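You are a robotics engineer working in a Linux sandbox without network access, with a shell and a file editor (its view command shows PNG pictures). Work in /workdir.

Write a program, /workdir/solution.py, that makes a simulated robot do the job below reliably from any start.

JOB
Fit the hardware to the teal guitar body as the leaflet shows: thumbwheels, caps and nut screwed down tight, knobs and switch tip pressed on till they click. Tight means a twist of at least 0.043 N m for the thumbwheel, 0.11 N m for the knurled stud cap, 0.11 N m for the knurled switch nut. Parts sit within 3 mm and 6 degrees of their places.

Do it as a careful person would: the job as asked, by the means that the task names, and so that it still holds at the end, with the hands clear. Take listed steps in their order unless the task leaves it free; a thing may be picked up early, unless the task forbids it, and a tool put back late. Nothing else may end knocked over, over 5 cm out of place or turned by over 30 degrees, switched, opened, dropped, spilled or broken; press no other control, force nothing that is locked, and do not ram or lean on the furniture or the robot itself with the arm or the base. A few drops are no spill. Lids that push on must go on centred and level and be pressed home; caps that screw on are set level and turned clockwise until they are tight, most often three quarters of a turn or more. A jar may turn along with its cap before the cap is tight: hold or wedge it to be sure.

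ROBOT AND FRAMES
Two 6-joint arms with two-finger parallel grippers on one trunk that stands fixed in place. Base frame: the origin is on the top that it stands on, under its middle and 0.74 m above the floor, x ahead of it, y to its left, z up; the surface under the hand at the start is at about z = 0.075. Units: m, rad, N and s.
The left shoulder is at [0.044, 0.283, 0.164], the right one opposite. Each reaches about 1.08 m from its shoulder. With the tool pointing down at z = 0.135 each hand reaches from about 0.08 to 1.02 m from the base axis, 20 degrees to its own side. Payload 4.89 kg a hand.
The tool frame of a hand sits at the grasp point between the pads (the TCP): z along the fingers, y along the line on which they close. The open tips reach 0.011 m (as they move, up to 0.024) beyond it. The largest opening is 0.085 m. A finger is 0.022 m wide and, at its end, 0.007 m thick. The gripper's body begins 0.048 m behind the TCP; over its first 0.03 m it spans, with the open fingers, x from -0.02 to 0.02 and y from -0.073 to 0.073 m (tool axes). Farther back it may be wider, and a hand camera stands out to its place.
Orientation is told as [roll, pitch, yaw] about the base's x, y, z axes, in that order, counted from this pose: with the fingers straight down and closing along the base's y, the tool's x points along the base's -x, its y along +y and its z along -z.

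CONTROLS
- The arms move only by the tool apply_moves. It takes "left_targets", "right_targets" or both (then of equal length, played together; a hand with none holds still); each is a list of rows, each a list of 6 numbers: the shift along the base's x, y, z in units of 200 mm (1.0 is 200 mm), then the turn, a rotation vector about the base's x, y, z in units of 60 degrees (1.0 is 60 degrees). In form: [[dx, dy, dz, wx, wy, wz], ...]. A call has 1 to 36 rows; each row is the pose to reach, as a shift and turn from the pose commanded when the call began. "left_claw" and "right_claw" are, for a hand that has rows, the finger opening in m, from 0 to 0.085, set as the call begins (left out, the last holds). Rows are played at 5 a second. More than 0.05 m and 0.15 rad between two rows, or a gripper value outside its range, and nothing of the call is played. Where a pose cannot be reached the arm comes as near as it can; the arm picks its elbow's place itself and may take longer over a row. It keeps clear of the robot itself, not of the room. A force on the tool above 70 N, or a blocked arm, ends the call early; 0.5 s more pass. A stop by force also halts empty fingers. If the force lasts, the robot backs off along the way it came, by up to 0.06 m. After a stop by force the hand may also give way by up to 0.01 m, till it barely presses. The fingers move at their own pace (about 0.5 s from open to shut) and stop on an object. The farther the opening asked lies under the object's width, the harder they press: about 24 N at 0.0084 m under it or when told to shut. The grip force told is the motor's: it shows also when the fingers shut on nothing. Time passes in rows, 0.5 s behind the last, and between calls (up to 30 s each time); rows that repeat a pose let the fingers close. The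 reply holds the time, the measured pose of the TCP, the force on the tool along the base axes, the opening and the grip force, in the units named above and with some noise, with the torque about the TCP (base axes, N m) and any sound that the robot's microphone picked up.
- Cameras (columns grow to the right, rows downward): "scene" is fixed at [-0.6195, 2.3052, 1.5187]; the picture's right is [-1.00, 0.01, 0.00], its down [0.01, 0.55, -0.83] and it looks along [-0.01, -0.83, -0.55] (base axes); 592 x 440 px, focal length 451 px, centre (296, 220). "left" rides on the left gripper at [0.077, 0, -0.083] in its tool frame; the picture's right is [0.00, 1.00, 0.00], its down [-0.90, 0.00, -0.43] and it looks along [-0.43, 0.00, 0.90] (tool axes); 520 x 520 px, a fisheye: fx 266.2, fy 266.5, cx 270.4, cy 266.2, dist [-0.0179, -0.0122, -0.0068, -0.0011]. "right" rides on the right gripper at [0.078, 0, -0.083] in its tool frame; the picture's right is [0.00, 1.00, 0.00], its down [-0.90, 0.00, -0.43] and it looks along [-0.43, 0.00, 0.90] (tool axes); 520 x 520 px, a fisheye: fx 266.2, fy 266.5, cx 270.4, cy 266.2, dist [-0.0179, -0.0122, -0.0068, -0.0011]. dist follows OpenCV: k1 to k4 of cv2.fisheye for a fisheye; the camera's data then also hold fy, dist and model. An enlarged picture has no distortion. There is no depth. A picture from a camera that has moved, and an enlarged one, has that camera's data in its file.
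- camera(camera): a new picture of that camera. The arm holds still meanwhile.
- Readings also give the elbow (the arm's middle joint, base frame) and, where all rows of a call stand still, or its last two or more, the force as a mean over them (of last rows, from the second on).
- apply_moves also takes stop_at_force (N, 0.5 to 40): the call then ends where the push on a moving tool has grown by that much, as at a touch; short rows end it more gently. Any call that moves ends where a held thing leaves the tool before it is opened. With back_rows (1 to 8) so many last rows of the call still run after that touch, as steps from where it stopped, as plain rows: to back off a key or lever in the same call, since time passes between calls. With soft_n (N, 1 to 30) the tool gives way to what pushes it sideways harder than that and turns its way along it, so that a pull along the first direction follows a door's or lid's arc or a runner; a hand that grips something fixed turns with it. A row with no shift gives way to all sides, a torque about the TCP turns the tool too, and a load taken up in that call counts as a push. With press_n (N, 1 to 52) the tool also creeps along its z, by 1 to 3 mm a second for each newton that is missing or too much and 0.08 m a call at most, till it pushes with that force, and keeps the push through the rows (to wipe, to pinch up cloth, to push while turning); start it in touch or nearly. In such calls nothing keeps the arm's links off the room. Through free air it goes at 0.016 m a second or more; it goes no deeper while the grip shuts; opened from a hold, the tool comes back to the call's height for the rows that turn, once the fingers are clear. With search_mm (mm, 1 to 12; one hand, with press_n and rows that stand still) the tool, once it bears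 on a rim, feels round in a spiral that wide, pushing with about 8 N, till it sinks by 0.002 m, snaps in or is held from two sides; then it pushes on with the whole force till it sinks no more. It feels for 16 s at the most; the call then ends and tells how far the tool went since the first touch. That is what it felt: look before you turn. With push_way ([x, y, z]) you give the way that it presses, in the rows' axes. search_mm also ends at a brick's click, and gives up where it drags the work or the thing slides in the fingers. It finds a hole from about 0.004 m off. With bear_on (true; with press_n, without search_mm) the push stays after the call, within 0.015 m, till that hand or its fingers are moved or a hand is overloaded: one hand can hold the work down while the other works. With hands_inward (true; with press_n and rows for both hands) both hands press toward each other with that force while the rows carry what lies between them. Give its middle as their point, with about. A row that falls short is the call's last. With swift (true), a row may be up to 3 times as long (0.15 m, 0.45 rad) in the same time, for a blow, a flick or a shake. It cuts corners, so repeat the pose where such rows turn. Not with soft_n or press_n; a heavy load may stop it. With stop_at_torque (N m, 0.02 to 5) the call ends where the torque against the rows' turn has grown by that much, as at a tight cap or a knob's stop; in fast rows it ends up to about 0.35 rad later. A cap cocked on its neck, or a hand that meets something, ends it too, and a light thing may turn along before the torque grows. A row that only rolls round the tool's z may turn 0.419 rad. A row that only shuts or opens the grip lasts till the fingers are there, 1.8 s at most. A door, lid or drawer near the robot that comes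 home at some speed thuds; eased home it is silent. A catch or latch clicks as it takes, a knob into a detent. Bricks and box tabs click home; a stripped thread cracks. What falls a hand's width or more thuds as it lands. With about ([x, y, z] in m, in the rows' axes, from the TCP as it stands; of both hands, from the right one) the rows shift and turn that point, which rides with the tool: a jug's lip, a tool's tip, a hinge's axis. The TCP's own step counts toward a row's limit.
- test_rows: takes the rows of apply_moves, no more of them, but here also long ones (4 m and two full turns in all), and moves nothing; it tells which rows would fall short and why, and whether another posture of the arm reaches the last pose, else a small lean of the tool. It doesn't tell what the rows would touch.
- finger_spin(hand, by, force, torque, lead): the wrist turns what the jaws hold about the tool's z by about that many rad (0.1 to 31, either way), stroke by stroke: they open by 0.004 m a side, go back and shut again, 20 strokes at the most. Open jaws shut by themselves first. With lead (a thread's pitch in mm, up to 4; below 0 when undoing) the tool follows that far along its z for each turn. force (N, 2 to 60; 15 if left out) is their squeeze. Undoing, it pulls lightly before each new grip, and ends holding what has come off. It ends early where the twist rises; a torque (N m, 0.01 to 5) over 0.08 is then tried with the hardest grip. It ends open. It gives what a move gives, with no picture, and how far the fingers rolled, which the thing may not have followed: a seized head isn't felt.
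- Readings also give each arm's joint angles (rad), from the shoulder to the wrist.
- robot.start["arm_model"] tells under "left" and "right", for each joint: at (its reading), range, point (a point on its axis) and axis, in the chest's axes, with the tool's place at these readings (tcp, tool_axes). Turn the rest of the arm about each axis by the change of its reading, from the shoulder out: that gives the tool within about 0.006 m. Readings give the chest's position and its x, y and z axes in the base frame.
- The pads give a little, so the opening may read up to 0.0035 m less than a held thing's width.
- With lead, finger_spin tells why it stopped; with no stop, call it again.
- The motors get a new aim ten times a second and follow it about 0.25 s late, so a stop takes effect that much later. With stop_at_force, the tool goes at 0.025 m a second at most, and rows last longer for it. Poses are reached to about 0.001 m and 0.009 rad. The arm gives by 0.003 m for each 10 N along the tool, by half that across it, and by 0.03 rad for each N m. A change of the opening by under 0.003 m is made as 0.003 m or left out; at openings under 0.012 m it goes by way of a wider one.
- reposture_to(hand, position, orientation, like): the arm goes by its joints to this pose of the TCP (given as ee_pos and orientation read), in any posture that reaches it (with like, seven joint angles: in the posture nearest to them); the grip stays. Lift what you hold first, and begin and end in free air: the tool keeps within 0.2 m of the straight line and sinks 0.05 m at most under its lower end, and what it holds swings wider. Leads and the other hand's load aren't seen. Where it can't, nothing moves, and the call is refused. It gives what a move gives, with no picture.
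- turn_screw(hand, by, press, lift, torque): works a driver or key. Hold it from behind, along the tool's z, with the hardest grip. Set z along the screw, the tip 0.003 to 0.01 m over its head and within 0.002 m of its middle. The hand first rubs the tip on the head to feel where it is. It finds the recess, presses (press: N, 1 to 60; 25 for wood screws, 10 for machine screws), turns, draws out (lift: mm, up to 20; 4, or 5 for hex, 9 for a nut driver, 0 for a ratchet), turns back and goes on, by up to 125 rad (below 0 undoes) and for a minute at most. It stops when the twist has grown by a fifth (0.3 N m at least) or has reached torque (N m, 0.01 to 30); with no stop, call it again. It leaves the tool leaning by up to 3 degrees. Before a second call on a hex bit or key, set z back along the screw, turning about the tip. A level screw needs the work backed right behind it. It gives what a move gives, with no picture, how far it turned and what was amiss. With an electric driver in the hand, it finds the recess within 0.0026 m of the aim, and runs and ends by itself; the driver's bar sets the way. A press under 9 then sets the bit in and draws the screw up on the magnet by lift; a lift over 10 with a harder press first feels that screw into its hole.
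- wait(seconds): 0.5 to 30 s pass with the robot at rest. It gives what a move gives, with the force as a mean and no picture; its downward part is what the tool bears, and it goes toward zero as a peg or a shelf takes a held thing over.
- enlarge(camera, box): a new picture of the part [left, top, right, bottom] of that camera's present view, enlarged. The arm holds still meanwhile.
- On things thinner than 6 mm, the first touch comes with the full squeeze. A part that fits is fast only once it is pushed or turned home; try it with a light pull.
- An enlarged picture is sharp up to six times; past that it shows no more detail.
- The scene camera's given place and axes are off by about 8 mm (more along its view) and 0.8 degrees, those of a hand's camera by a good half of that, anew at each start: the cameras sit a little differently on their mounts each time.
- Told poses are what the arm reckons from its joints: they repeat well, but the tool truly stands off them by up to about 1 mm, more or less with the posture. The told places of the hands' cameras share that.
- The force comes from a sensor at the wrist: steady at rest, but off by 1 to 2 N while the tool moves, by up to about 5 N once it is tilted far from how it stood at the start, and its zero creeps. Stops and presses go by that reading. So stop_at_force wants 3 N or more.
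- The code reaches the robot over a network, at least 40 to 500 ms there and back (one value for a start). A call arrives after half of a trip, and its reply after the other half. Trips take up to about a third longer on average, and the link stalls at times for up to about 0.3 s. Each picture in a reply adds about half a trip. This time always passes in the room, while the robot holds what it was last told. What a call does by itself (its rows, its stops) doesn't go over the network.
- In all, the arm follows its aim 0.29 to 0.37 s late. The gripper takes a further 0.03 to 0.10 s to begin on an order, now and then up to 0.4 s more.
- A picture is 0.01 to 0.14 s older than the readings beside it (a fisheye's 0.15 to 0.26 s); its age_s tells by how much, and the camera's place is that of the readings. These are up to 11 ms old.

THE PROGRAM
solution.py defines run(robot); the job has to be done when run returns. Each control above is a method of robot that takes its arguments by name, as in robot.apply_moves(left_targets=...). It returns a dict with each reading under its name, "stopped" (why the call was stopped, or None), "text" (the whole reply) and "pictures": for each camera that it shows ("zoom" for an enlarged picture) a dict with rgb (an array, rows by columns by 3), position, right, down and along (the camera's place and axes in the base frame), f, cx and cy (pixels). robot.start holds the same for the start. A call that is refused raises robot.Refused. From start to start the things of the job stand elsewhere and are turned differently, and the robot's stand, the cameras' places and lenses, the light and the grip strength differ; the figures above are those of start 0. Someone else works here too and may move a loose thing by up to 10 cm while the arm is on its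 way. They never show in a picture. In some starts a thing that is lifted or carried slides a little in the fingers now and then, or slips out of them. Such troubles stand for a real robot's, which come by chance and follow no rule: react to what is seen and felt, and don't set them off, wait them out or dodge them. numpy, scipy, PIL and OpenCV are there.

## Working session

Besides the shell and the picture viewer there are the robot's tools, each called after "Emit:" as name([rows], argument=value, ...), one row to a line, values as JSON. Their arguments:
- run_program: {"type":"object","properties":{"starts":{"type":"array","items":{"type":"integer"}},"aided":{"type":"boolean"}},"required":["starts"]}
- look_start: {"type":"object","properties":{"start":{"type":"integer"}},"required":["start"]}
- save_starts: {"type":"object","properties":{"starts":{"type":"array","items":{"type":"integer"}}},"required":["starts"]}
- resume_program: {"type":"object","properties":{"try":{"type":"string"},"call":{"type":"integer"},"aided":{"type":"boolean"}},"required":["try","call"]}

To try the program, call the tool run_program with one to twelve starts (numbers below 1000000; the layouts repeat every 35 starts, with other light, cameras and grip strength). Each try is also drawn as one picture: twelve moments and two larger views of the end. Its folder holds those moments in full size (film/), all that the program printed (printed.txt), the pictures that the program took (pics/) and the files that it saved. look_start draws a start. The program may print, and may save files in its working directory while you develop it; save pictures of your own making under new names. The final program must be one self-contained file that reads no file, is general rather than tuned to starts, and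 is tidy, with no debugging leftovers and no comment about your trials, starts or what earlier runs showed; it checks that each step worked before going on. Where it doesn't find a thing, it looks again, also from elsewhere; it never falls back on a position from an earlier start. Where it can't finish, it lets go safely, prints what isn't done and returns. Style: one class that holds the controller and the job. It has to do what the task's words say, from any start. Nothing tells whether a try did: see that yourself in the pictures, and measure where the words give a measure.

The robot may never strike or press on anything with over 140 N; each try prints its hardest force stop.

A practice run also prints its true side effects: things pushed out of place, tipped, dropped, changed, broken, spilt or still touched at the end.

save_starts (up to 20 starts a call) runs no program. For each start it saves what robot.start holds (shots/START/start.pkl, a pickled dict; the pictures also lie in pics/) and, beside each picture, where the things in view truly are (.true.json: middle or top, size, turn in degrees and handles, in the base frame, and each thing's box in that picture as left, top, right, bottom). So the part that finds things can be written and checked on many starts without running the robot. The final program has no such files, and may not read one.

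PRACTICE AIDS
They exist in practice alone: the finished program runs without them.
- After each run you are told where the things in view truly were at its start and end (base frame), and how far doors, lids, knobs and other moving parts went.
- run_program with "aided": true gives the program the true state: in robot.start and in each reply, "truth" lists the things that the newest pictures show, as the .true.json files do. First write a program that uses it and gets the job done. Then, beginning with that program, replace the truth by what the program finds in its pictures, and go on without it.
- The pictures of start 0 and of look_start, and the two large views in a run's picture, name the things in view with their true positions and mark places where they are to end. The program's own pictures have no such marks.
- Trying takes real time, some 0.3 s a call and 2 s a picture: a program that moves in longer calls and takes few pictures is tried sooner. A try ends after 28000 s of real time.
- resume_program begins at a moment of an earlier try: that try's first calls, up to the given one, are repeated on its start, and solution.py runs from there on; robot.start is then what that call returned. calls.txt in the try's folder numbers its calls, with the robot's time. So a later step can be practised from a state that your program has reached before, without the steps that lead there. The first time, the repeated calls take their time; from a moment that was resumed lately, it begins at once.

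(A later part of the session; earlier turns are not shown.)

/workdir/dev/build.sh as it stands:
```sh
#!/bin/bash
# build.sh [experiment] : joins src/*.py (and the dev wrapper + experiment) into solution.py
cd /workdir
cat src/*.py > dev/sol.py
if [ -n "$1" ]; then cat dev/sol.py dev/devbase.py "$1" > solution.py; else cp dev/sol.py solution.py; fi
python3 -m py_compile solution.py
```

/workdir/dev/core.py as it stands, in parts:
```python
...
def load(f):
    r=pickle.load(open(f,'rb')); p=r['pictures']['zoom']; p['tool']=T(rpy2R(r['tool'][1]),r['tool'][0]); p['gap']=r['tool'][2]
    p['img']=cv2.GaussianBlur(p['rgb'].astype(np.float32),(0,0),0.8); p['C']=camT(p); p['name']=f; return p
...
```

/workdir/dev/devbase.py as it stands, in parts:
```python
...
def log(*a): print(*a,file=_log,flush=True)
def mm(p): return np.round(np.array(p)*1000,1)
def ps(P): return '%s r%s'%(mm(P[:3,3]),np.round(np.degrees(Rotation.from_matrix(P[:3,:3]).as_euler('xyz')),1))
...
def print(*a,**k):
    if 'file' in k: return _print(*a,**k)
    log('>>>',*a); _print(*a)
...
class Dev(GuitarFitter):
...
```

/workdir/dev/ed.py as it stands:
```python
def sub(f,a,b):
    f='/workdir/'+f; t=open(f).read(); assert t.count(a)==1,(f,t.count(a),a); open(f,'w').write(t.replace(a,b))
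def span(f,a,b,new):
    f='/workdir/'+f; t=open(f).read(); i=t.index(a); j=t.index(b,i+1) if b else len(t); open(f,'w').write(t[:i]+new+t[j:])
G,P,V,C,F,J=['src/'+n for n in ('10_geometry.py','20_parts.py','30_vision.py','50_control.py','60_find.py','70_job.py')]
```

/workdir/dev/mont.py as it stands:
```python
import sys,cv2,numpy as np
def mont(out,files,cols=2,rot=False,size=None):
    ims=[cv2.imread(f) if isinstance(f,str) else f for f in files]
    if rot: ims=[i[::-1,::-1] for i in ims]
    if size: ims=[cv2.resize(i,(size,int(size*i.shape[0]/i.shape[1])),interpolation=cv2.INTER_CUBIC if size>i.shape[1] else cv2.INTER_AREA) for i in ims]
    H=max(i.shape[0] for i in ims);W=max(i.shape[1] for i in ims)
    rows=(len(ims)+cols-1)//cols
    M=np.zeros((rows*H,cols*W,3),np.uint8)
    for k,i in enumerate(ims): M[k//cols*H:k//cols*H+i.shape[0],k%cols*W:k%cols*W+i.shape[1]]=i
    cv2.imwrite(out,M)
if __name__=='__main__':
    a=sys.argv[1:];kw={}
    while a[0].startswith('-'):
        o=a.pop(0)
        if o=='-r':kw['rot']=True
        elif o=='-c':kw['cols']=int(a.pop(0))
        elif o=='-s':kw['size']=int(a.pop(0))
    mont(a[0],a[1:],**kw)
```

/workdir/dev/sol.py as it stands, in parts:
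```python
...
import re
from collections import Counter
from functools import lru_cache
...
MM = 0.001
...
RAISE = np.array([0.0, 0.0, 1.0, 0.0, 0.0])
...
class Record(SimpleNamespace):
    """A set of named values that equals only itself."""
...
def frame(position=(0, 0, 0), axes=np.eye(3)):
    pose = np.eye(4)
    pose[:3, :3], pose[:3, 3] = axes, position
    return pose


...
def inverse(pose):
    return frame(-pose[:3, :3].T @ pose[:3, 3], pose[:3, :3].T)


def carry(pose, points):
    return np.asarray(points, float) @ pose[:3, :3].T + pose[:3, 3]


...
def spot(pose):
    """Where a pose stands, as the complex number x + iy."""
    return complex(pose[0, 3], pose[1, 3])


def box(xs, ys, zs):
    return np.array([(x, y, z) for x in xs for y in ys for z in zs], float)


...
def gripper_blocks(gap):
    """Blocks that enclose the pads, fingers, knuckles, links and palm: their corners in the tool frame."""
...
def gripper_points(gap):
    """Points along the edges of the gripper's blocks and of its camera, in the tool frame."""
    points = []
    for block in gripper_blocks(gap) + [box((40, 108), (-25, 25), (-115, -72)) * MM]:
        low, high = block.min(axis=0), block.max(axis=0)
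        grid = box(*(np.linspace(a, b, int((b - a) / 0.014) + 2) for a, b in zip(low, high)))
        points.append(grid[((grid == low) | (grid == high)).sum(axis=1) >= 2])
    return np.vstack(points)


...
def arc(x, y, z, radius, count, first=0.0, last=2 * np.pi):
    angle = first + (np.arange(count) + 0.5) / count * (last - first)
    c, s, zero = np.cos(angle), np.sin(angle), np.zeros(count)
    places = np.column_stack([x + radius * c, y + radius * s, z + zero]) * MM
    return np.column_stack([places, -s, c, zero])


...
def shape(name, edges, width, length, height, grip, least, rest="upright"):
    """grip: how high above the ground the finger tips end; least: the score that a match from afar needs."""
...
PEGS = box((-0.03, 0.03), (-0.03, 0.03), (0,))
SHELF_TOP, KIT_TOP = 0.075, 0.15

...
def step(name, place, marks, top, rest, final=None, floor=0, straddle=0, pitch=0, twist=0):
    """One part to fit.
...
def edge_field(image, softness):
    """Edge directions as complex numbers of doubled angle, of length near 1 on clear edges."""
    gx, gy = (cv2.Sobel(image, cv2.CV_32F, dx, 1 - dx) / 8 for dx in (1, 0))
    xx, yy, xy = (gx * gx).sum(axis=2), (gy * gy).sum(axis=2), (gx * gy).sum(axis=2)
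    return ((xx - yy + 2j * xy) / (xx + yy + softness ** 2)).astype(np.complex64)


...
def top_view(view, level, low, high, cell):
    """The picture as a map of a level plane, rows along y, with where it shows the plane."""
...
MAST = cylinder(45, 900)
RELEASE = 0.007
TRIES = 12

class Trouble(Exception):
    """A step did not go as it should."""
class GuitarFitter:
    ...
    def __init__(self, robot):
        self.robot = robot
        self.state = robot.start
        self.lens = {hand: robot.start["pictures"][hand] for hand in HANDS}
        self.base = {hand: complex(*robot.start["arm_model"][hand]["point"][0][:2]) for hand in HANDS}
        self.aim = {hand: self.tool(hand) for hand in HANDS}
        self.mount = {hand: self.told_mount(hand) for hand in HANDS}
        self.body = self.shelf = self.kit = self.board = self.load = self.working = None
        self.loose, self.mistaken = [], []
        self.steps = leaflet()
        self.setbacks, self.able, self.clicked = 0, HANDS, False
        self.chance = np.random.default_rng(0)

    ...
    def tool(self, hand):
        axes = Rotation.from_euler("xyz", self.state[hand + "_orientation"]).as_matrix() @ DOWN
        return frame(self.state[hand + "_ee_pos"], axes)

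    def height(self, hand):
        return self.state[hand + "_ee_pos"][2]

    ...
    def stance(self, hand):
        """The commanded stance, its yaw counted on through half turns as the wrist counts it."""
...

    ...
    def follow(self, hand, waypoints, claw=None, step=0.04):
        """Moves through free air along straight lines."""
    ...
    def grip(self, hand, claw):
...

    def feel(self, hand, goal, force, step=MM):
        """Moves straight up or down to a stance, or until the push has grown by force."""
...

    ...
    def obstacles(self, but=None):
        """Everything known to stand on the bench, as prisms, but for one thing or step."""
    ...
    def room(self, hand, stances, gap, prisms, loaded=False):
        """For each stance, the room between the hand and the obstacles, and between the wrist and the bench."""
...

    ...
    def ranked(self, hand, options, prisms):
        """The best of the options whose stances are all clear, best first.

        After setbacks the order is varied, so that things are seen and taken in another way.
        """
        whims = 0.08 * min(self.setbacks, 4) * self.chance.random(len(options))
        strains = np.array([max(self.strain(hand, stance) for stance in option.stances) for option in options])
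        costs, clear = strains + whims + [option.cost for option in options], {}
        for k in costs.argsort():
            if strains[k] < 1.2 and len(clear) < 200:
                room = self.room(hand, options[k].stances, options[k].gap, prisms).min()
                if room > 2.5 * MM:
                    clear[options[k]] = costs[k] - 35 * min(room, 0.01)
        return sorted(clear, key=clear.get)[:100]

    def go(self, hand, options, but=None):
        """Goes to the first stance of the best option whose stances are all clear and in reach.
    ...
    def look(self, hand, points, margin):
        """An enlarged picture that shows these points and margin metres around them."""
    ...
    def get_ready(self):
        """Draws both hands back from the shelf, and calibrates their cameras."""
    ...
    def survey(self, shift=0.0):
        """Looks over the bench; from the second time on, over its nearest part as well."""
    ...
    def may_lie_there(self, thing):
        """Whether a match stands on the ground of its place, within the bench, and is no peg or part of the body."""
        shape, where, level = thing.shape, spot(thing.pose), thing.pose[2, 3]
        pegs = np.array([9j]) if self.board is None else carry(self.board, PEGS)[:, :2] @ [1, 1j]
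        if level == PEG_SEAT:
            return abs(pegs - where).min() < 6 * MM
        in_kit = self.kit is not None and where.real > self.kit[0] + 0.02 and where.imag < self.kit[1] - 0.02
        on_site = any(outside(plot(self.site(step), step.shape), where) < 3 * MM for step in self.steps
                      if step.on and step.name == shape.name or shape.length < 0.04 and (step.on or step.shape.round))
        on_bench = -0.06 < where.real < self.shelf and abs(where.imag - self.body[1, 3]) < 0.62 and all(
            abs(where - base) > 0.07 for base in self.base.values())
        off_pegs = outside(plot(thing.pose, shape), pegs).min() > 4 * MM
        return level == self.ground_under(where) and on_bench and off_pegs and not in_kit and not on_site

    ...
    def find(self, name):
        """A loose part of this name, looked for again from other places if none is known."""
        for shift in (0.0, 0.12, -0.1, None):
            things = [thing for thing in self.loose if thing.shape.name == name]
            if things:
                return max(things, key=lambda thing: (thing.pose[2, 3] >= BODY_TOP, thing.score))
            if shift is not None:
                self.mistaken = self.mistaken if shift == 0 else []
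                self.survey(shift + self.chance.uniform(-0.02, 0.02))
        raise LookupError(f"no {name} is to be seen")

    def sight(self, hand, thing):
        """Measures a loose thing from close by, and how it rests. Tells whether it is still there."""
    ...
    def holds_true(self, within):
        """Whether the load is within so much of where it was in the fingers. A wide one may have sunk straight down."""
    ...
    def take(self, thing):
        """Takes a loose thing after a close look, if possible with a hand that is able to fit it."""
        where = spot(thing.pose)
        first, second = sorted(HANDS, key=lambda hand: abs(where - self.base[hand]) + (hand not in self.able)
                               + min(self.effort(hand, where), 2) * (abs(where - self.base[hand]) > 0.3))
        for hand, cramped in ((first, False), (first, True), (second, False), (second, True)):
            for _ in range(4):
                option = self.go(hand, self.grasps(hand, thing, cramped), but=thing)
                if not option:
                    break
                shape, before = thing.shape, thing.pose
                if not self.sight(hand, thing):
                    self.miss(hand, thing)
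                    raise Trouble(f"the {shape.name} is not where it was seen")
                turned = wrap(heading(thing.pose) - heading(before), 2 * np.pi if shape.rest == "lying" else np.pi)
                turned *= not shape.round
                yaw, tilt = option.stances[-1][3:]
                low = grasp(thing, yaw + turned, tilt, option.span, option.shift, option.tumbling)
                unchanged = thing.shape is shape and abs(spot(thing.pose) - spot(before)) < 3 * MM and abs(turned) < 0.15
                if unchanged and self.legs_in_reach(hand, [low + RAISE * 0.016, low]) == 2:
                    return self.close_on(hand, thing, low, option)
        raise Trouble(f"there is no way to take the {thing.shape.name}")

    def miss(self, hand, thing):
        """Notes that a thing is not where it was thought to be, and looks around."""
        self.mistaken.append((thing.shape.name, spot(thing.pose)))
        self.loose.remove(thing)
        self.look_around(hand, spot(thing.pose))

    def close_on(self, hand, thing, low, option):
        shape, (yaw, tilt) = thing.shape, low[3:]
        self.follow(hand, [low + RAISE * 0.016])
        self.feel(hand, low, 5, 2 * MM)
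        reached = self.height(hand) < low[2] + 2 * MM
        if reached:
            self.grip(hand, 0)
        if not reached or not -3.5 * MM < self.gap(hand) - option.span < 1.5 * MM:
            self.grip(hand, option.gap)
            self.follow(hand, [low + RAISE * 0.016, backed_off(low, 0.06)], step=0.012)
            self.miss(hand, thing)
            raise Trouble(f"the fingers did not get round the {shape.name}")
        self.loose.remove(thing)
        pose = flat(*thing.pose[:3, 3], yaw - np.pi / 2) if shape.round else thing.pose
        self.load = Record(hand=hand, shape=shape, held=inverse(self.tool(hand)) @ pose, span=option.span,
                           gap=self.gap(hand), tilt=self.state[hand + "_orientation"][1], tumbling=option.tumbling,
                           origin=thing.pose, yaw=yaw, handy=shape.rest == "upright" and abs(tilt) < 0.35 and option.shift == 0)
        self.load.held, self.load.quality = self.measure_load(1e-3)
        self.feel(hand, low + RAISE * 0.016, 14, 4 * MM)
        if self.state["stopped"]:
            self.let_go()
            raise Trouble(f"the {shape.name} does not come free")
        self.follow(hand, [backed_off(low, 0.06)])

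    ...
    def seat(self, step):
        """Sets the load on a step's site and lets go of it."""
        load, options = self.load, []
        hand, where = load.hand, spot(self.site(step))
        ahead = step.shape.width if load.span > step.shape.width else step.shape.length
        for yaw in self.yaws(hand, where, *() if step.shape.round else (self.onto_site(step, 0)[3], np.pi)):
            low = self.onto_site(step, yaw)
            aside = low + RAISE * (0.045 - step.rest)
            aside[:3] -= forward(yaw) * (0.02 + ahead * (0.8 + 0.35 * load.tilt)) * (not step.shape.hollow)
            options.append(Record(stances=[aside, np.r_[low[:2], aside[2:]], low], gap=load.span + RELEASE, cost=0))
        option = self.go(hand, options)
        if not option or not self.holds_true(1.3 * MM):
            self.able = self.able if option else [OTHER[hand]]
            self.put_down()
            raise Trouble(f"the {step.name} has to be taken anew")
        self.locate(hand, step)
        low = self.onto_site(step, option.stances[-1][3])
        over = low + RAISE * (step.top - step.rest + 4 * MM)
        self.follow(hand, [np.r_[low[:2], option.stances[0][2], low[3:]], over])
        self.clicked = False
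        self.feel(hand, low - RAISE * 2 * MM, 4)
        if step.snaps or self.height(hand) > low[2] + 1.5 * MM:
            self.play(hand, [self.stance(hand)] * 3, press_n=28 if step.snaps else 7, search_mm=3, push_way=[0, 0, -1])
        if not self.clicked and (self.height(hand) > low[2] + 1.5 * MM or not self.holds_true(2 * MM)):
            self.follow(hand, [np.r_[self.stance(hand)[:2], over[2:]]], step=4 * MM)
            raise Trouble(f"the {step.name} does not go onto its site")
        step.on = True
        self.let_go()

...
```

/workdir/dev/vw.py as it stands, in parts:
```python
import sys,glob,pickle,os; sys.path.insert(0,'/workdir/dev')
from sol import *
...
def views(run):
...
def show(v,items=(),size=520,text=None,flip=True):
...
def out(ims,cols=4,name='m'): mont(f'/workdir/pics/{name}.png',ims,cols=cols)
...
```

View /workdir/pics/m.png

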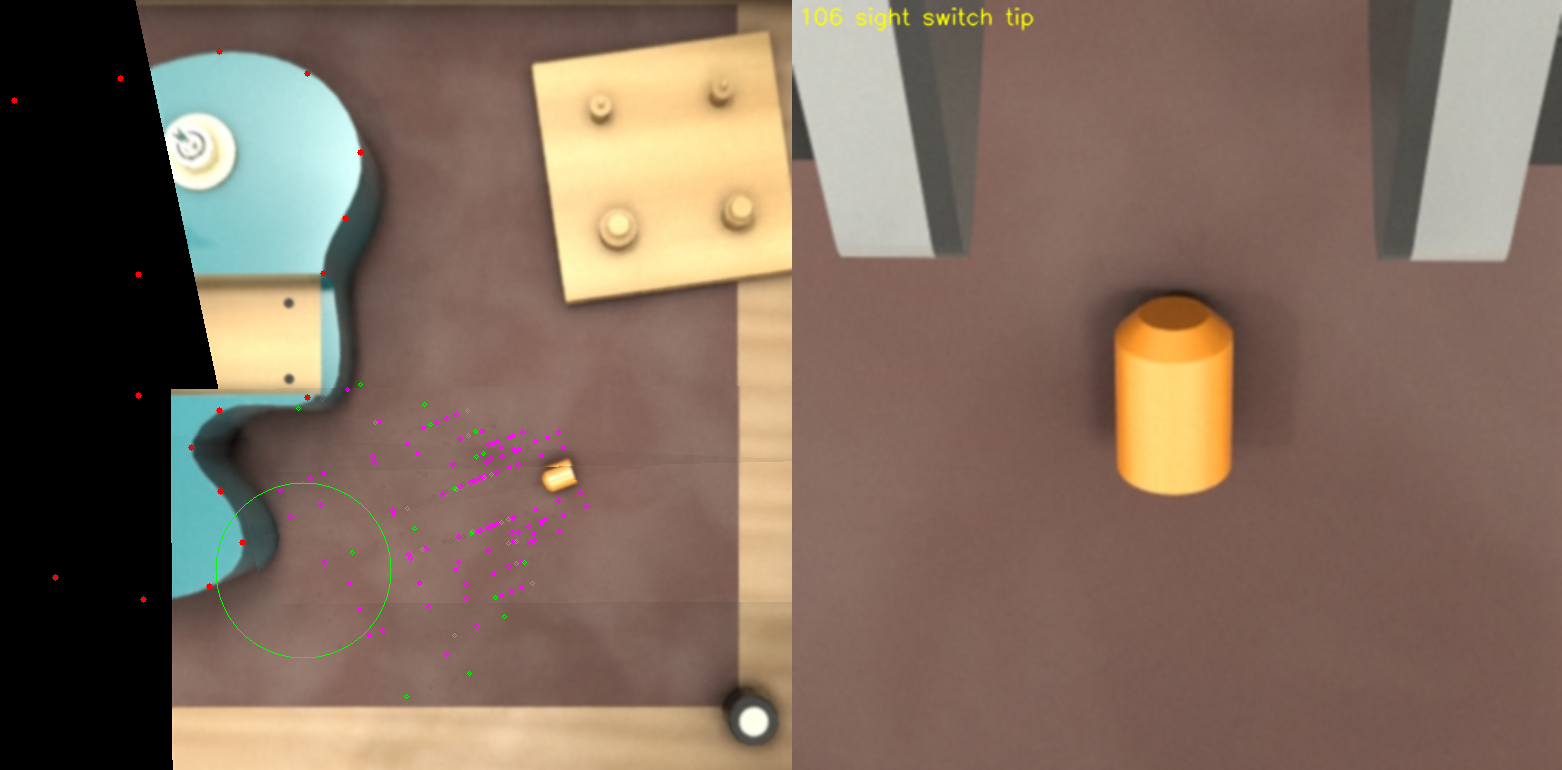

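```bash
cd /workdir && cat > dev/e_x.py <<'E'

def run(robot):
    g=Dev(robot); g.get_ready(); g.survey()
    log('body',ps(g.body)); h='right'
    d=g.body[:2,3]-np.array([.4473,.0647])
    def full(w): s=g.state; log(w,mm(s[h+'_ee_pos']),'F',s[h+'_wrist_force'],'T',s[h+'_ft_torque'],s['stopped'],'joints',s[h+'_joint angles'])
    for dx,dy,yaw in ((0,0,1.93),(0,-.015,1.93),(0,-.03,1.93),(-.06,-.02,1.93),(-.1,0,1.93)):
        low=np.array([.3767+d[0]+dx,-.2357+d[1]+dy,.0223,yaw,1.05])
        o=g.go(h,[Record(stances=[low+RAISE*.04],gap=.022,cost=0)])
        if not o: log('none'); continue
        g.follow(h,[low+RAISE*.016]); g.state=g.robot.wait(seconds=1); full('before')
        g.feel(h,low,5,2*MM); full('felt'); g.state=g.robot.wait(seconds=1); full('rest'); log('room',g.room(h,[g.stance(h),low],.022,g.obstacles())*1000)
        if g.height(h)>low[2]+.002:
            g.feel(h,low,6,1*MM); full('felt2'); g.state=g.robot.wait(seconds=1); full('rest2')
        g.follow(h,[low+RAISE*.04])
    g.go(h,[Record(stances=[np.array([.42,-.12,.2,0,0])],gap=.022,cost=0)])
    g.working=None
    for y,tilt in ((.18,-.9),):
        g.follow('left',[np.array([.42,.3,.26,0,0]),np.array([.42,.2,.26,1.57,1.1])])
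        v=g.look('left',carry(g.tool(h),[(0,0,.03),(0,0,-.25)]),.02)
        pickle.dump(g.tool(h),open('righttool.pkl','wb'))
E
dev/build.sh dev/e_x.py
```

```text
(no output)
```

Emit:
run_program(starts=[9])

```text
start 9: the program ran to its end; ended at 174 s after 113 calls; force stops 0; side effects: none; picture: runs/025_start9/film.png
truly, at the start (base frame, m): black pickup middle [0.364, 0.478, 0.013], turned -83.0 degrees; pickup ring middle [0.229, 0.321, 0.004], turned -59.0 degrees; silver pickup middle [0.573, 0.348, 0.013], turned 64.0 degrees; pickup ring middle [0.383, 0.374, 0.004], turned -79.0 degrees; saddle bridge middle [0.409, 0.296, 0.007], turned 78.0 degrees; round switch plate middle [0.505, -0.283, 0.018], turned -82.0 degrees; thumbwheel middle [0.565, -0.274, 0.02], turned -82.0 degrees; knurled stud cap middle [0.377, -0.266, 0.006], turned -178.0 degrees; thumbwheel middle [0.573, -0.334, 0.02], turned -82.0 degrees; knurled switch nut middle [0.514, -0.342, 0.02], turned -82.0 degrees; switch tip middle [0.429, -0.188, 0.005], turned 111.0 degrees; black control knob middle [0.166, -0.132, 0.008], turned 16.0 degrees; black control knob middle [0.263, -0.349, 0.008], turned -147.0 degrees; guard rail middle [0.589, -0.46, 0.074], turned 0.0 degrees; guard rail middle [0.541, -0.46, 0.074], turned 0.0 degrees; peg board middle [0.539, -0.308, 0.011], turned -82.0 degrees
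truly, at the end (base frame, m): black pickup middle [0.364, 0.478, 0.013], turned -83.0 degrees; pickup ring middle [0.229, 0.321, 0.004], turned -59.0 degrees; silver pickup middle [0.573, 0.348, 0.013], turned 64.0 degrees; pickup ring middle [0.383, 0.374, 0.004], turned -79.0 degrees; saddle bridge middle [0.409, 0.296, 0.007], turned 78.0 degrees; tailpiece middle [0.12, 0.131, 0.008], turned 0.0 degrees; round switch plate middle [0.505, -0.283, 0.018], turned -82.0 degrees; thumbwheel middle [0.565, -0.274, 0.02], turned -82.0 degrees; knurled stud cap middle [0.377, -0.266, 0.006], turned -178.0 degrees; thumbwheel middle [0.573, -0.334, 0.02], turned -82.0 degrees; knurled stud cap middle [0.162, -0.255, 0.006], turned -138.0 degrees; knurled switch nut middle [0.514, -0.342, 0.02], turned -82.0 degrees; switch tip middle [0.429, -0.188, 0.005], turned 111.0 degrees; gold control knob middle [0.113, -0.215, 0.008], turned -14.0 degrees; gold control knob middle [0.172, -0.311, 0.008], turned -12.0 degrees; black control knob middle [0.166, -0.132, 0.008], turned 16.0 degrees
```

```bash
cd /workdir && sed -n '/^body \[/,$p' runs/025_start9/log.txt | grep -v "^    " | cut -c1-200; cd dev; python3 - <<'E'
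from vw import *
V=views('025_start9'); v=V[-1]; T=pickle.load(open('../runs/025_start9/righttool.pkl','rb'))
P=gripper_points(.022); E=np.hstack([P,np.tile([1,0,0],(len(P),1))])
rings=np.vstack([arc(0,0,z,r,40) for z,r in ((-120,40),(-180,42))])
out([show(v,size=800,flip=False),show(v,[(T,E),(T,rings,(0,255,0))],size=800,flip=False)],cols=2)
E
```

```text
body [450.1  66.   42. ] r[  0.    0.  -89.9]
before [ 379.8 -234.8   38.3] F [0.7, -3.1, 2.3] T [0.46, 0.2, 0.02] None joints [0.698, 0.396, 0.0, 2.258, 2.131, 2.525, -0.955]
felt [ 379.8 -234.4   26.3] F [0.9, -4.2, 2.0] T [0.5, 0.2, 0.05] stopped in row 8 (right hand): the force on the tool changed by as much as was asked; the commanded pose now lies on the row's line, a
rest [ 379.9 -234.3   26.7] F [1.1, -4.3, 2.3] T [0.55, 0.23, 0.04] None joints [0.698, 0.429, 0.0, 2.262, 2.166, 2.525, -0.955]
room [4.47 0.91]
felt2 [ 379.4 -234.3   23.9] F [0.9, -3.5, 1.8] T [0.45, 0.2, 0.02] stopped in row 6 (right hand): the force on the tool changed by as much as was asked; the commanded pose now lies on the row's line,
rest2 [ 379.4 -234.4   24. ] F [1.0, -3.7, 1.9] T [0.47, 0.2, 0.02] None joints [0.695, 0.428, 0.0, 2.269, 2.199, 2.513, -0.974]
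before [ 380.  -248.9   38.6] F [1.1, -3.3, 2.7] T [0.52, 0.26, -0.02] None joints [0.667, 0.375, 0.0, 2.306, 2.215, 2.525, -1.016]
felt [ 380.  -249.1   33.8] F [1.3, -3.8, 4.7] T [0.54, 0.32, -0.06] stopped in row 6 (right hand): the force on the tool changed by as much as was asked; the commanded pose now lies on the row's line
rest [ 380.  -249.1   33.9] F [1.4, -3.9, 4.3] T [0.49, 0.31, -0.07] None joints [0.667, 0.389, 0.0, 2.306, 2.227, 2.525, -1.014]
room [2.35 0.  ]
felt2 [ 380.  -248.9   33.7] F [1.1, -3.9, 4.6] T [0.51, 0.33, -0.06] stopped in row 5 (right hand): the force on the tool changed by as much as was asked; the commanded pose now lies on the row's lin
rest2 [ 380.  -249.    33.8] F [1.2, -3.8, 4.3] T [0.48, 0.31, -0.06] None joints [0.668, 0.391, 0.0, 2.304, 2.222, 2.529, -1.011]
before [ 379.5 -264.5   37.8] F [1.2, -3.8, 2.3] T [0.51, 0.24, 0.0] None joints [0.639, 0.368, 0.0, 2.344, 2.279, 2.541, -1.058]
felt [ 379.5 -264.6   22.7] F [0.7, -3.4, 2.2] T [0.47, 0.19, 0.05] None joints [0.639, 0.415, 0.0, 2.349, 2.332, 2.541, -1.058]
rest [ 379.6 -264.6   22.7] F [1.0, -3.5, 2.2] T [0.49, 0.23, 0.01] None joints [0.639, 0.415, 0.0, 2.349, 2.33, 2.541, -1.058]
room [0.33 0.33]
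before [ 319.6 -254.3   38. ] F [1.7, -3.4, 2.7] T [0.52, 0.31, -0.07] None joints [0.756, 0.305, 0.0, 2.384, 2.115, 2.484, -0.883]
felt [ 319.7 -254.1   22.1] F [1.4, -3.5, 2.0] T [0.45, 0.24, -0.03] None joints [0.756, 0.356, 0.0, 2.389, 2.171, 2.484, -0.883]
rest [ 319.7 -254.1   22.1] F [1.7, -3.3, 2.0] T [0.44, 0.27, -0.08] None joints [0.756, 0.356, 0.0, 2.389, 2.171, 2.484, -0.883]
room [24.98 24.98]
before [ 279.1 -234.8   38.1] F [0.8, -2.6, 1.9] T [0.39, 0.21, 0.01] None joints [0.867, 0.291, 0.0, 2.36, 1.967, 2.417, -0.742]
felt [ 279.9 -234.7   22. ] F [1.2, -3.0, 3.2] T [0.42, 0.25, -0.02] None joints [0.867, 0.34, 0.0, 2.365, 2.021, 2.419, -0.742]
rest [ 279.9 -234.7   22.1] F [1.4, -2.9, 3.1] T [0.39, 0.26, -0.04] None joints [0.867, 0.34, 0.0, 2.365, 2.023, 2.419, -0.742]
room [30. 30.]
```

View /workdir/pics/m.png

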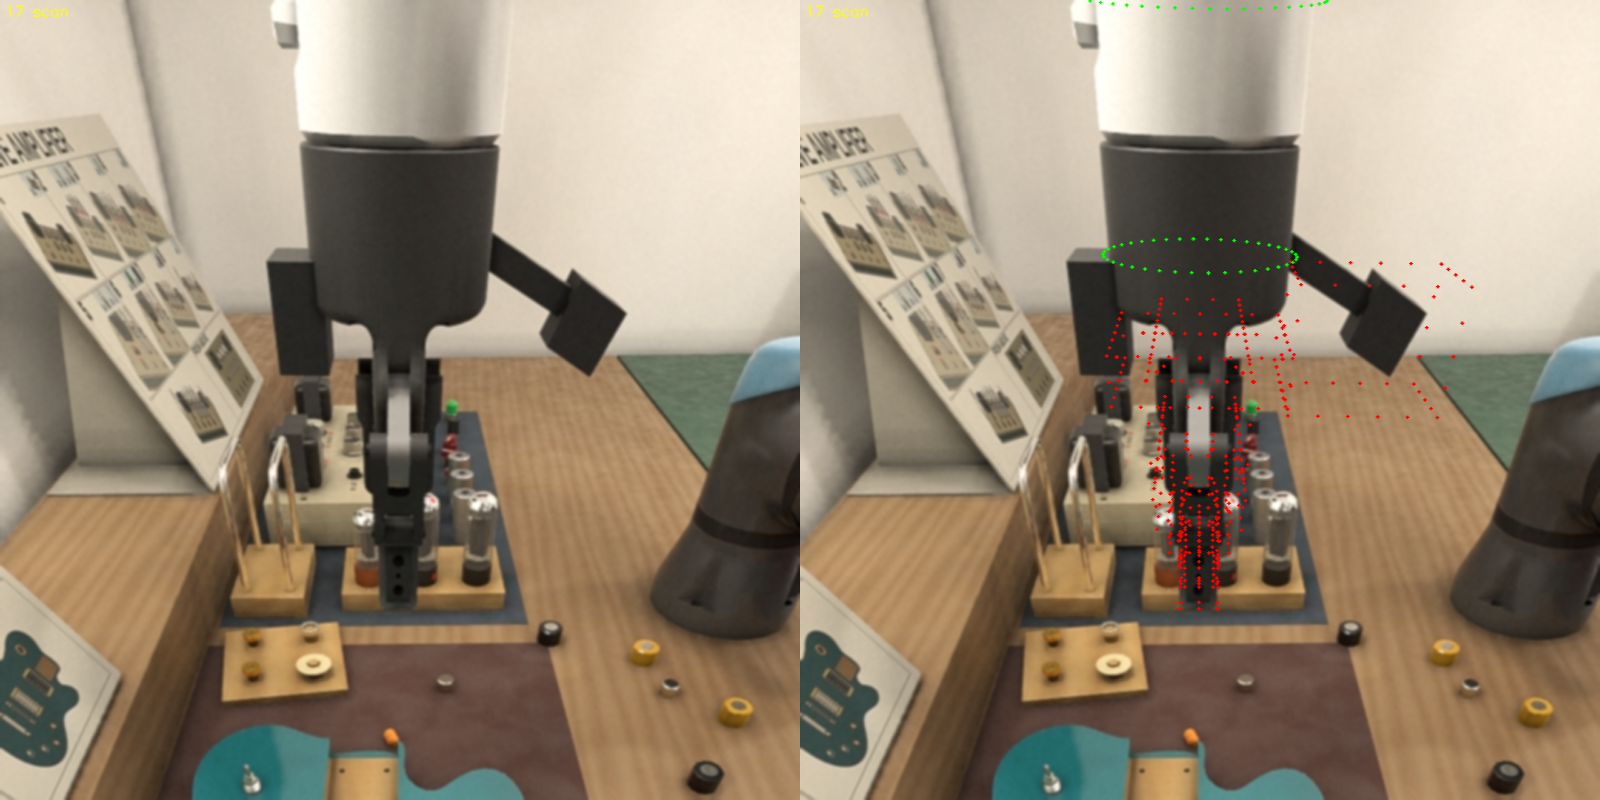

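```bash
cd /workdir/dev; python3 - <<'E'
from vw import *
V=views('025_start9'); v=V[-1]; T=pickle.load(open('../runs/025_start9/righttool.pkl','rb'))
eye=carry(inverse(T),v.pose[:3,3]); print(eye)
def back(px,y):
    u=(np.array(px)+.5)*520/800-.5; r=inverse(T)[:3,:3]@v.pose[:3,:3]@np.r_[(u-v.centre)/v.f,1]; return mm(eye+r*(y-eye[1])/r[1])
mm=lambda p:np.round(p*1000,1)
for n,px in dict(box_low_out=(279,373),box_low_in=(327,373),box_top_out=(268,263),box_top_far=(272,250),cam_out=(626,315),cam_low=(592,375),cam_top=(575,270),conn=(274,30),white=(297,100),whiteR=(503,100)).items():
    print(n,[back(px,y) for y in (-.015,0,.015)])
E
python3 - <<'E'
import sys; sys.path.insert(0,'/workdir/dev')
from vw import *
# bench rear edge from the peer views
for run in ('023_start5','024_start9'):
    for v in [v for v in views(run) if v.tag=='peer'][:4]:
        im,shown=top_view(v,0,(-.16,-.36),(.05,.36),MM)
        p=(edge_field(im,5).real*cv2.erode(shown.astype(np.uint8),None)).sum(0)
        print(run,v.n,'edge %.3f'%(-.16+p.argmax()*MM),'body %.3f'%v.body[0,3])
E
```

```text
[ 0.    0.35 -0.16]
box_low_out [array([-58.4, -15. , -76.9]), array([-56. ,   0. , -80.4]), array([-53.6,  15. , -83.9])]
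box_low_in [array([-35.1, -15. , -77.1]), array([-33.6,   0. , -80.6]), array([-32.2,  15. , -84.1])]
box_top_out [array([ -57.3,  -15. , -114.7]), array([ -55. ,    0. , -116.7]), array([ -52.6,   15. , -118.7])]
box_top_far [array([ -54.9,  -15. , -118.7]), array([ -52.7,    0. , -120.5]), array([ -50.4,   15. , -122.3])]
cam_out [array([103.8, -15. , -99.5]), array([  99.5,    0. , -102.1]), array([  95.3,   15. , -104.7])]
cam_low [array([ 93.8, -15. , -77.6]), array([ 90. ,   0. , -81.1]), array([ 86.2,  15. , -84.6])]
cam_top [array([  76.9,  -15. , -114. ]), array([  73.8,    0. , -116. ]), array([  70.6,   15. , -118. ])]
conn [array([ -45.2,  -15. , -173.9]), array([ -43.3,    0. , -173.4]), array([ -41.5,   15. , -173. ])]
white [array([ -39. ,  -15. , -158.6]), array([ -37.4,    0. , -158.7]), array([ -35.8,   15. , -158.9])]
whiteR [array([  38.8,  -15. , -159.4]), array([  37.2,    0. , -159.6]), array([  35.7,   15. , -159.7])]
023_start5 7 edge -0.094 body 0.398
023_start5 12 edge -0.094 body 0.398
023_start5 19 edge -0.093 body 0.399
023_start5 24 edge -0.095 body 0.399
024_start9 121 edge -0.044 body 0.448
024_start9 126 edge -0.044 body 0.448
024_start9 128 edge -0.044 body 0.447
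024_start9 136 edge -0.044 body 0.447
```

```bash
cd /workdir/dev; python3 - <<'E'
from ed import *
sub(G,'''    """Points along the edges of the gripper's blocks and of its camera, in the tool frame."""
    points = []
    for block in gripper_blocks(gap) + [box((40, 108), (-25, 25), (-115, -72)) * MM]:''','''    """Points along the edges of the gripper's blocks, its camera and the box opposite, in the tool frame."""
    points = []
    for block in gripper_blocks(gap) + [box(xs, (-25, 25), (-120, -76)) * MM for xs in ((40, 106), (-57, -32))]:''')
sub(P,'SHELF_TOP, KIT_TOP = 0.075, 0.15','SHELF_TOP, KIT_TOP, BENCH_DEPTH = 0.075, 0.15, 0.655')
sub(F,'on_bench = -0.06 < where.real < self.shelf and','on_bench = 0 < self.shelf - where.real < BENCH_DEPTH and')
sub(G,'from collections import Counter','from collections import Counter, deque')
sub(C,'self.loose, self.mistaken = [], []','self.loose, self.mistaken, self.blocked = [], deque(maxlen=4), []')
sub(F,'''                self.mistaken = self.mistaken if shift == 0 else []
''','''                if shift:
                    self.mistaken.clear()
''')
sub(C,'''        After setbacks the order is varied, so that things are seen and taken in another way.
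        """
        whims = 0.08 * min(self.setbacks, 4) * self.chance.random(len(options))
''','''        After setbacks the order is varied, so that things are seen and taken in another way, and
        stances like one in which the hand was blocked come late.
        """
        whims = 0.08 * min(self.setbacks, 4) * self.chance.random(len(options))
        for stance in self.blocked:
            whims += [1.5 * all(abs(option.stances[-1] - stance) < ALIKE) for option in options]
''')
sub(C,'RELEASE = 0.007\n','ALIKE = (0.025, 0.025, 0.025, 0.5, 0.2)\nRELEASE = 0.007\n')
sub(J,'''                if not self.sight(hand, thing):
                    self.miss(hand, thing)
''','''                if not self.sight(hand, thing):
                    self.miss(hand, thing, doubtful=True)
''')
sub(J,'''    def miss(self, hand, thing):
        """Notes that a thing is not where it was thought to be, and looks around."""
        self.mistaken.append((thing.shape.name, spot(thing.pose)))
''','''    def miss(self, hand, thing, doubtful):
        """Looks anew for a thing that could not be taken. A doubtful match counts for less from now on."""
        if doubtful:
            self.mistaken.append((thing.shape.name, spot(thing.pose)))
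''')
sub(J,'''        if reached:
            self.grip(hand, 0)
''','''        if reached:
            self.grip(hand, 0)
        else:
            self.blocked.append(low)
''')
sub(J,'''            self.miss(hand, thing)
            raise Trouble(f"the fingers''','''            self.miss(hand, thing, doubtful=reached)
            raise Trouble(f"the fingers''')
sub(J,'''not self.holds_true(2 * MM)):''','''not self.holds_true(2 * MM * (1 + step.snaps))):''')
E
./build.sh; cd ..; grep -H -B4 "LOST" runs/0*/log.txt | sed 's/  */ /g' | cut -c1-190
```

```text
runs/017_start2/log.txt- {'stop_at_force': 5} goal [ 339.1 -211.2 22.3] c446 t886 [ 338.9 -211.4 21.7] [-0.011, 1.054, -0.318] F [0.5, -1.7, -2.4] Tz -0.08 gap 22.1 g0 | 
runs/017_start2/log.txt- shut goal [ 339.1 -211.2 22.3] c447 t887 [ 339. -211.4 21.8] [-0.009, 1.054, -0.318] F [0.7, -1.7, -2.0] Tz -0.09 gap 8.4 g31 | 
runs/017_start2/log.txt- held v98 [-8.4 1.6 29.4] d [-1.2 -0.4 0. ] r[ 0. -0. -0.] q0.64
runs/017_start2/log.txt- {'stop_at_force': 14} goal [ 339.1 -211.2 38.3] c449 t889 [ 339. -211.3 38.2] [-0.011, 1.054, -0.318] F [1.0, -1.9, -3.1] Tz -0.12 gap 8.4 g32 | 
runs/017_start2/log.txt: LOST c450 t890 [ 388.3 -227.3 71. ] [-0.011, 1.054, -0.318] F [0.3, -2.0, -2.9] Tz -0.15 gap 0.0 g26 | stopped in row 5 (right hand): the held thing left the tool; t
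--
runs/018_start1/log.txt- {'stop_at_force': 5} goal [161. 75.5 23.5] c485 t1659 [162. 74.9 24.1] [0.002, 0.003, -0.021] F [0.2, 0.1, 0.7] Tz 0.02 gap 58.1 g0 | 
runs/018_start1/log.txt- shut goal [161. 75.5 23.5] c486 t1661 [161.9 74.9 24.2] [0.002, 0.003, -0.021] F [0.1, -0.5, 0.4] Tz 0.02 gap 46.0 g41 | 
runs/018_start1/log.txt- held v66 [ 0.7 -0.1 23.9] d [-0.6 -0.2 0.3] r[-0.1 0. 0.3] q0.97
runs/018_start1/log.txt- {'stop_at_force': 14} goal [161. 75.5 39.5] c488 t1663 [161.7 75. 39.7] [0.002, 0.003, -0.021] F [0.4, -0.5, 0.1] Tz 0.0 gap 46.0 g40 | 
runs/018_start1/log.txt: LOST c491 t1666 [291.8 71.5 115.6] [-0.002, 0.007, -0.012] F [0.6, -0.1, 0.8] Tz 0.01 gap 0.0 g31 | heard: thud stopped in row 5 (left hand): the held thing left the
--
runs/019_start5/log.txt- {'stop_at_force': 5} goal [231.7 283.3 25.8] c513 t1566 [230.9 282.4 25.5] [0.016, 0.295, 0.185] F [1.1, 0.5, -0.4] Tz 0.01 gap 58.4 g0 | head pan, tilt: [-0.009, 1.
runs/019_start5/log.txt- shut goal [231.7 283.3 25.8] c514 t1567 [230.9 282.3 25.6] [0.014, 0.295, 0.185] F [1.2, 0.6, -0.1] Tz 0.02 gap 46.0 g44 | head pan, tilt: [-0.009, 1.148]
runs/019_start5/log.txt- held v82 [-7.8 -0.2 24.4] d [-0.7 0.4 -0. ] r[0. 0. 0.] q0.99
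runs/019_start5/log.txt- {'stop_at_force': 14} goal [231.7 283.3 41.8] c516 t1570 [231.4 282.4 41.5] [0.014, 0.295, 0.185] F [0.4, 0.9, -0.9] Tz 0.02 gap 46.0 g44 | head pan, tilt: [-0.009, 
runs/019_start5/log.txt: LOST c517 t1571 [248.4 285.7 88.4] [0.016, 0.295, 0.185] F [0.7, 1.1, -0.9] Tz 0.02 gap 17.2 g4 | head pan, tilt: [-0.009, 1.148] stopped in row 5 (left hand): the h
--
runs/019_start5/log.txt- {'stop_at_force': 5} goal [349.5 343.3 23.5] c582 t1680 [349.1 342.5 24. ] [0.017, 0.002, 0.201] F [1.4, 0.4, -1.1] Tz 0.0 gap 57.6 g0 | head pan, tilt: [-0.009, 1.1
runs/019_start5/log.txt- shut goal [349.5 343.3 23.5] c583 t1682 [349.1 342.5 24.2] [0.017, 0.002, 0.201] F [1.1, 0.3, -0.8] Tz 0.0 gap 46.0 g45 | head pan, tilt: [-0.009, 1.148]
runs/019_start5/log.txt- held v93 [-0.4 -0.2 24. ] d [-0.5 0.1 0.2] r[-0. 0. -0.] q0.83
runs/019_start5/log.txt- {'stop_at_force': 14} goal [349.5 343.3 39.5] c585 t1684 [349.5 342.6 39.8] [0.017, 0.002, 0.201] F [0.8, 0.5, -1.5] Tz -0.02 gap 46.0 g45 | head pan, tilt: [-0.009,
runs/019_start5/log.txt: LOST c588 t1690 [488.2 -79.9 115.2] [0.016, 0.002, 0.009] F [0.8, 0.5, -0.7] Tz 0.0 gap 0.0 g17 | head pan, tilt: [-0.009, 1.148] stopped in row 16 (left hand): the 
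--
runs/024_start10/log.txt- sight v44 tailpiece upright True [404.7 420.6 0. ] r[ 0. 0. 130.5] d [-0.3 -0.1] q ['0.93']
runs/024_start10/log.txt- {'stop_at_force': 5} goal [404.7 420.6 27.2] c268 t859 [404.4 421.1 27.2] [0.002, 0.002, 0.705] F [0.7, 0.6, 0.0] Tz 0.02 gap 29.6 g0 | 
runs/024_start10/log.txt- shut goal [404.7 420.6 27.2] c269 t860 [404.4 421. 27.2] [0.002, 0.003, 0.705] F [0.0, 0.3, 0.2] Tz 0.02 gap 18.1 g24 | 
runs/024_start10/log.txt- held v45 [-0.2 0.2 27.1] d [ 0.7 -0.1 0.1] r[-0.1 0. -0.1] q0.93
runs/024_start10/log.txt: LOST c271 t863 [404.2 421. 43.3] [0.002, 0.002, 0.705] F [0.4, 0.6, -0.6] Tz 0.01 gap 0.0 g19 | stopped in row 7 (left hand): the held thing left the tool; the comm
```

```bash
cd /workdir && dev/build.sh dev/none.py
```

```text
(no output)
```

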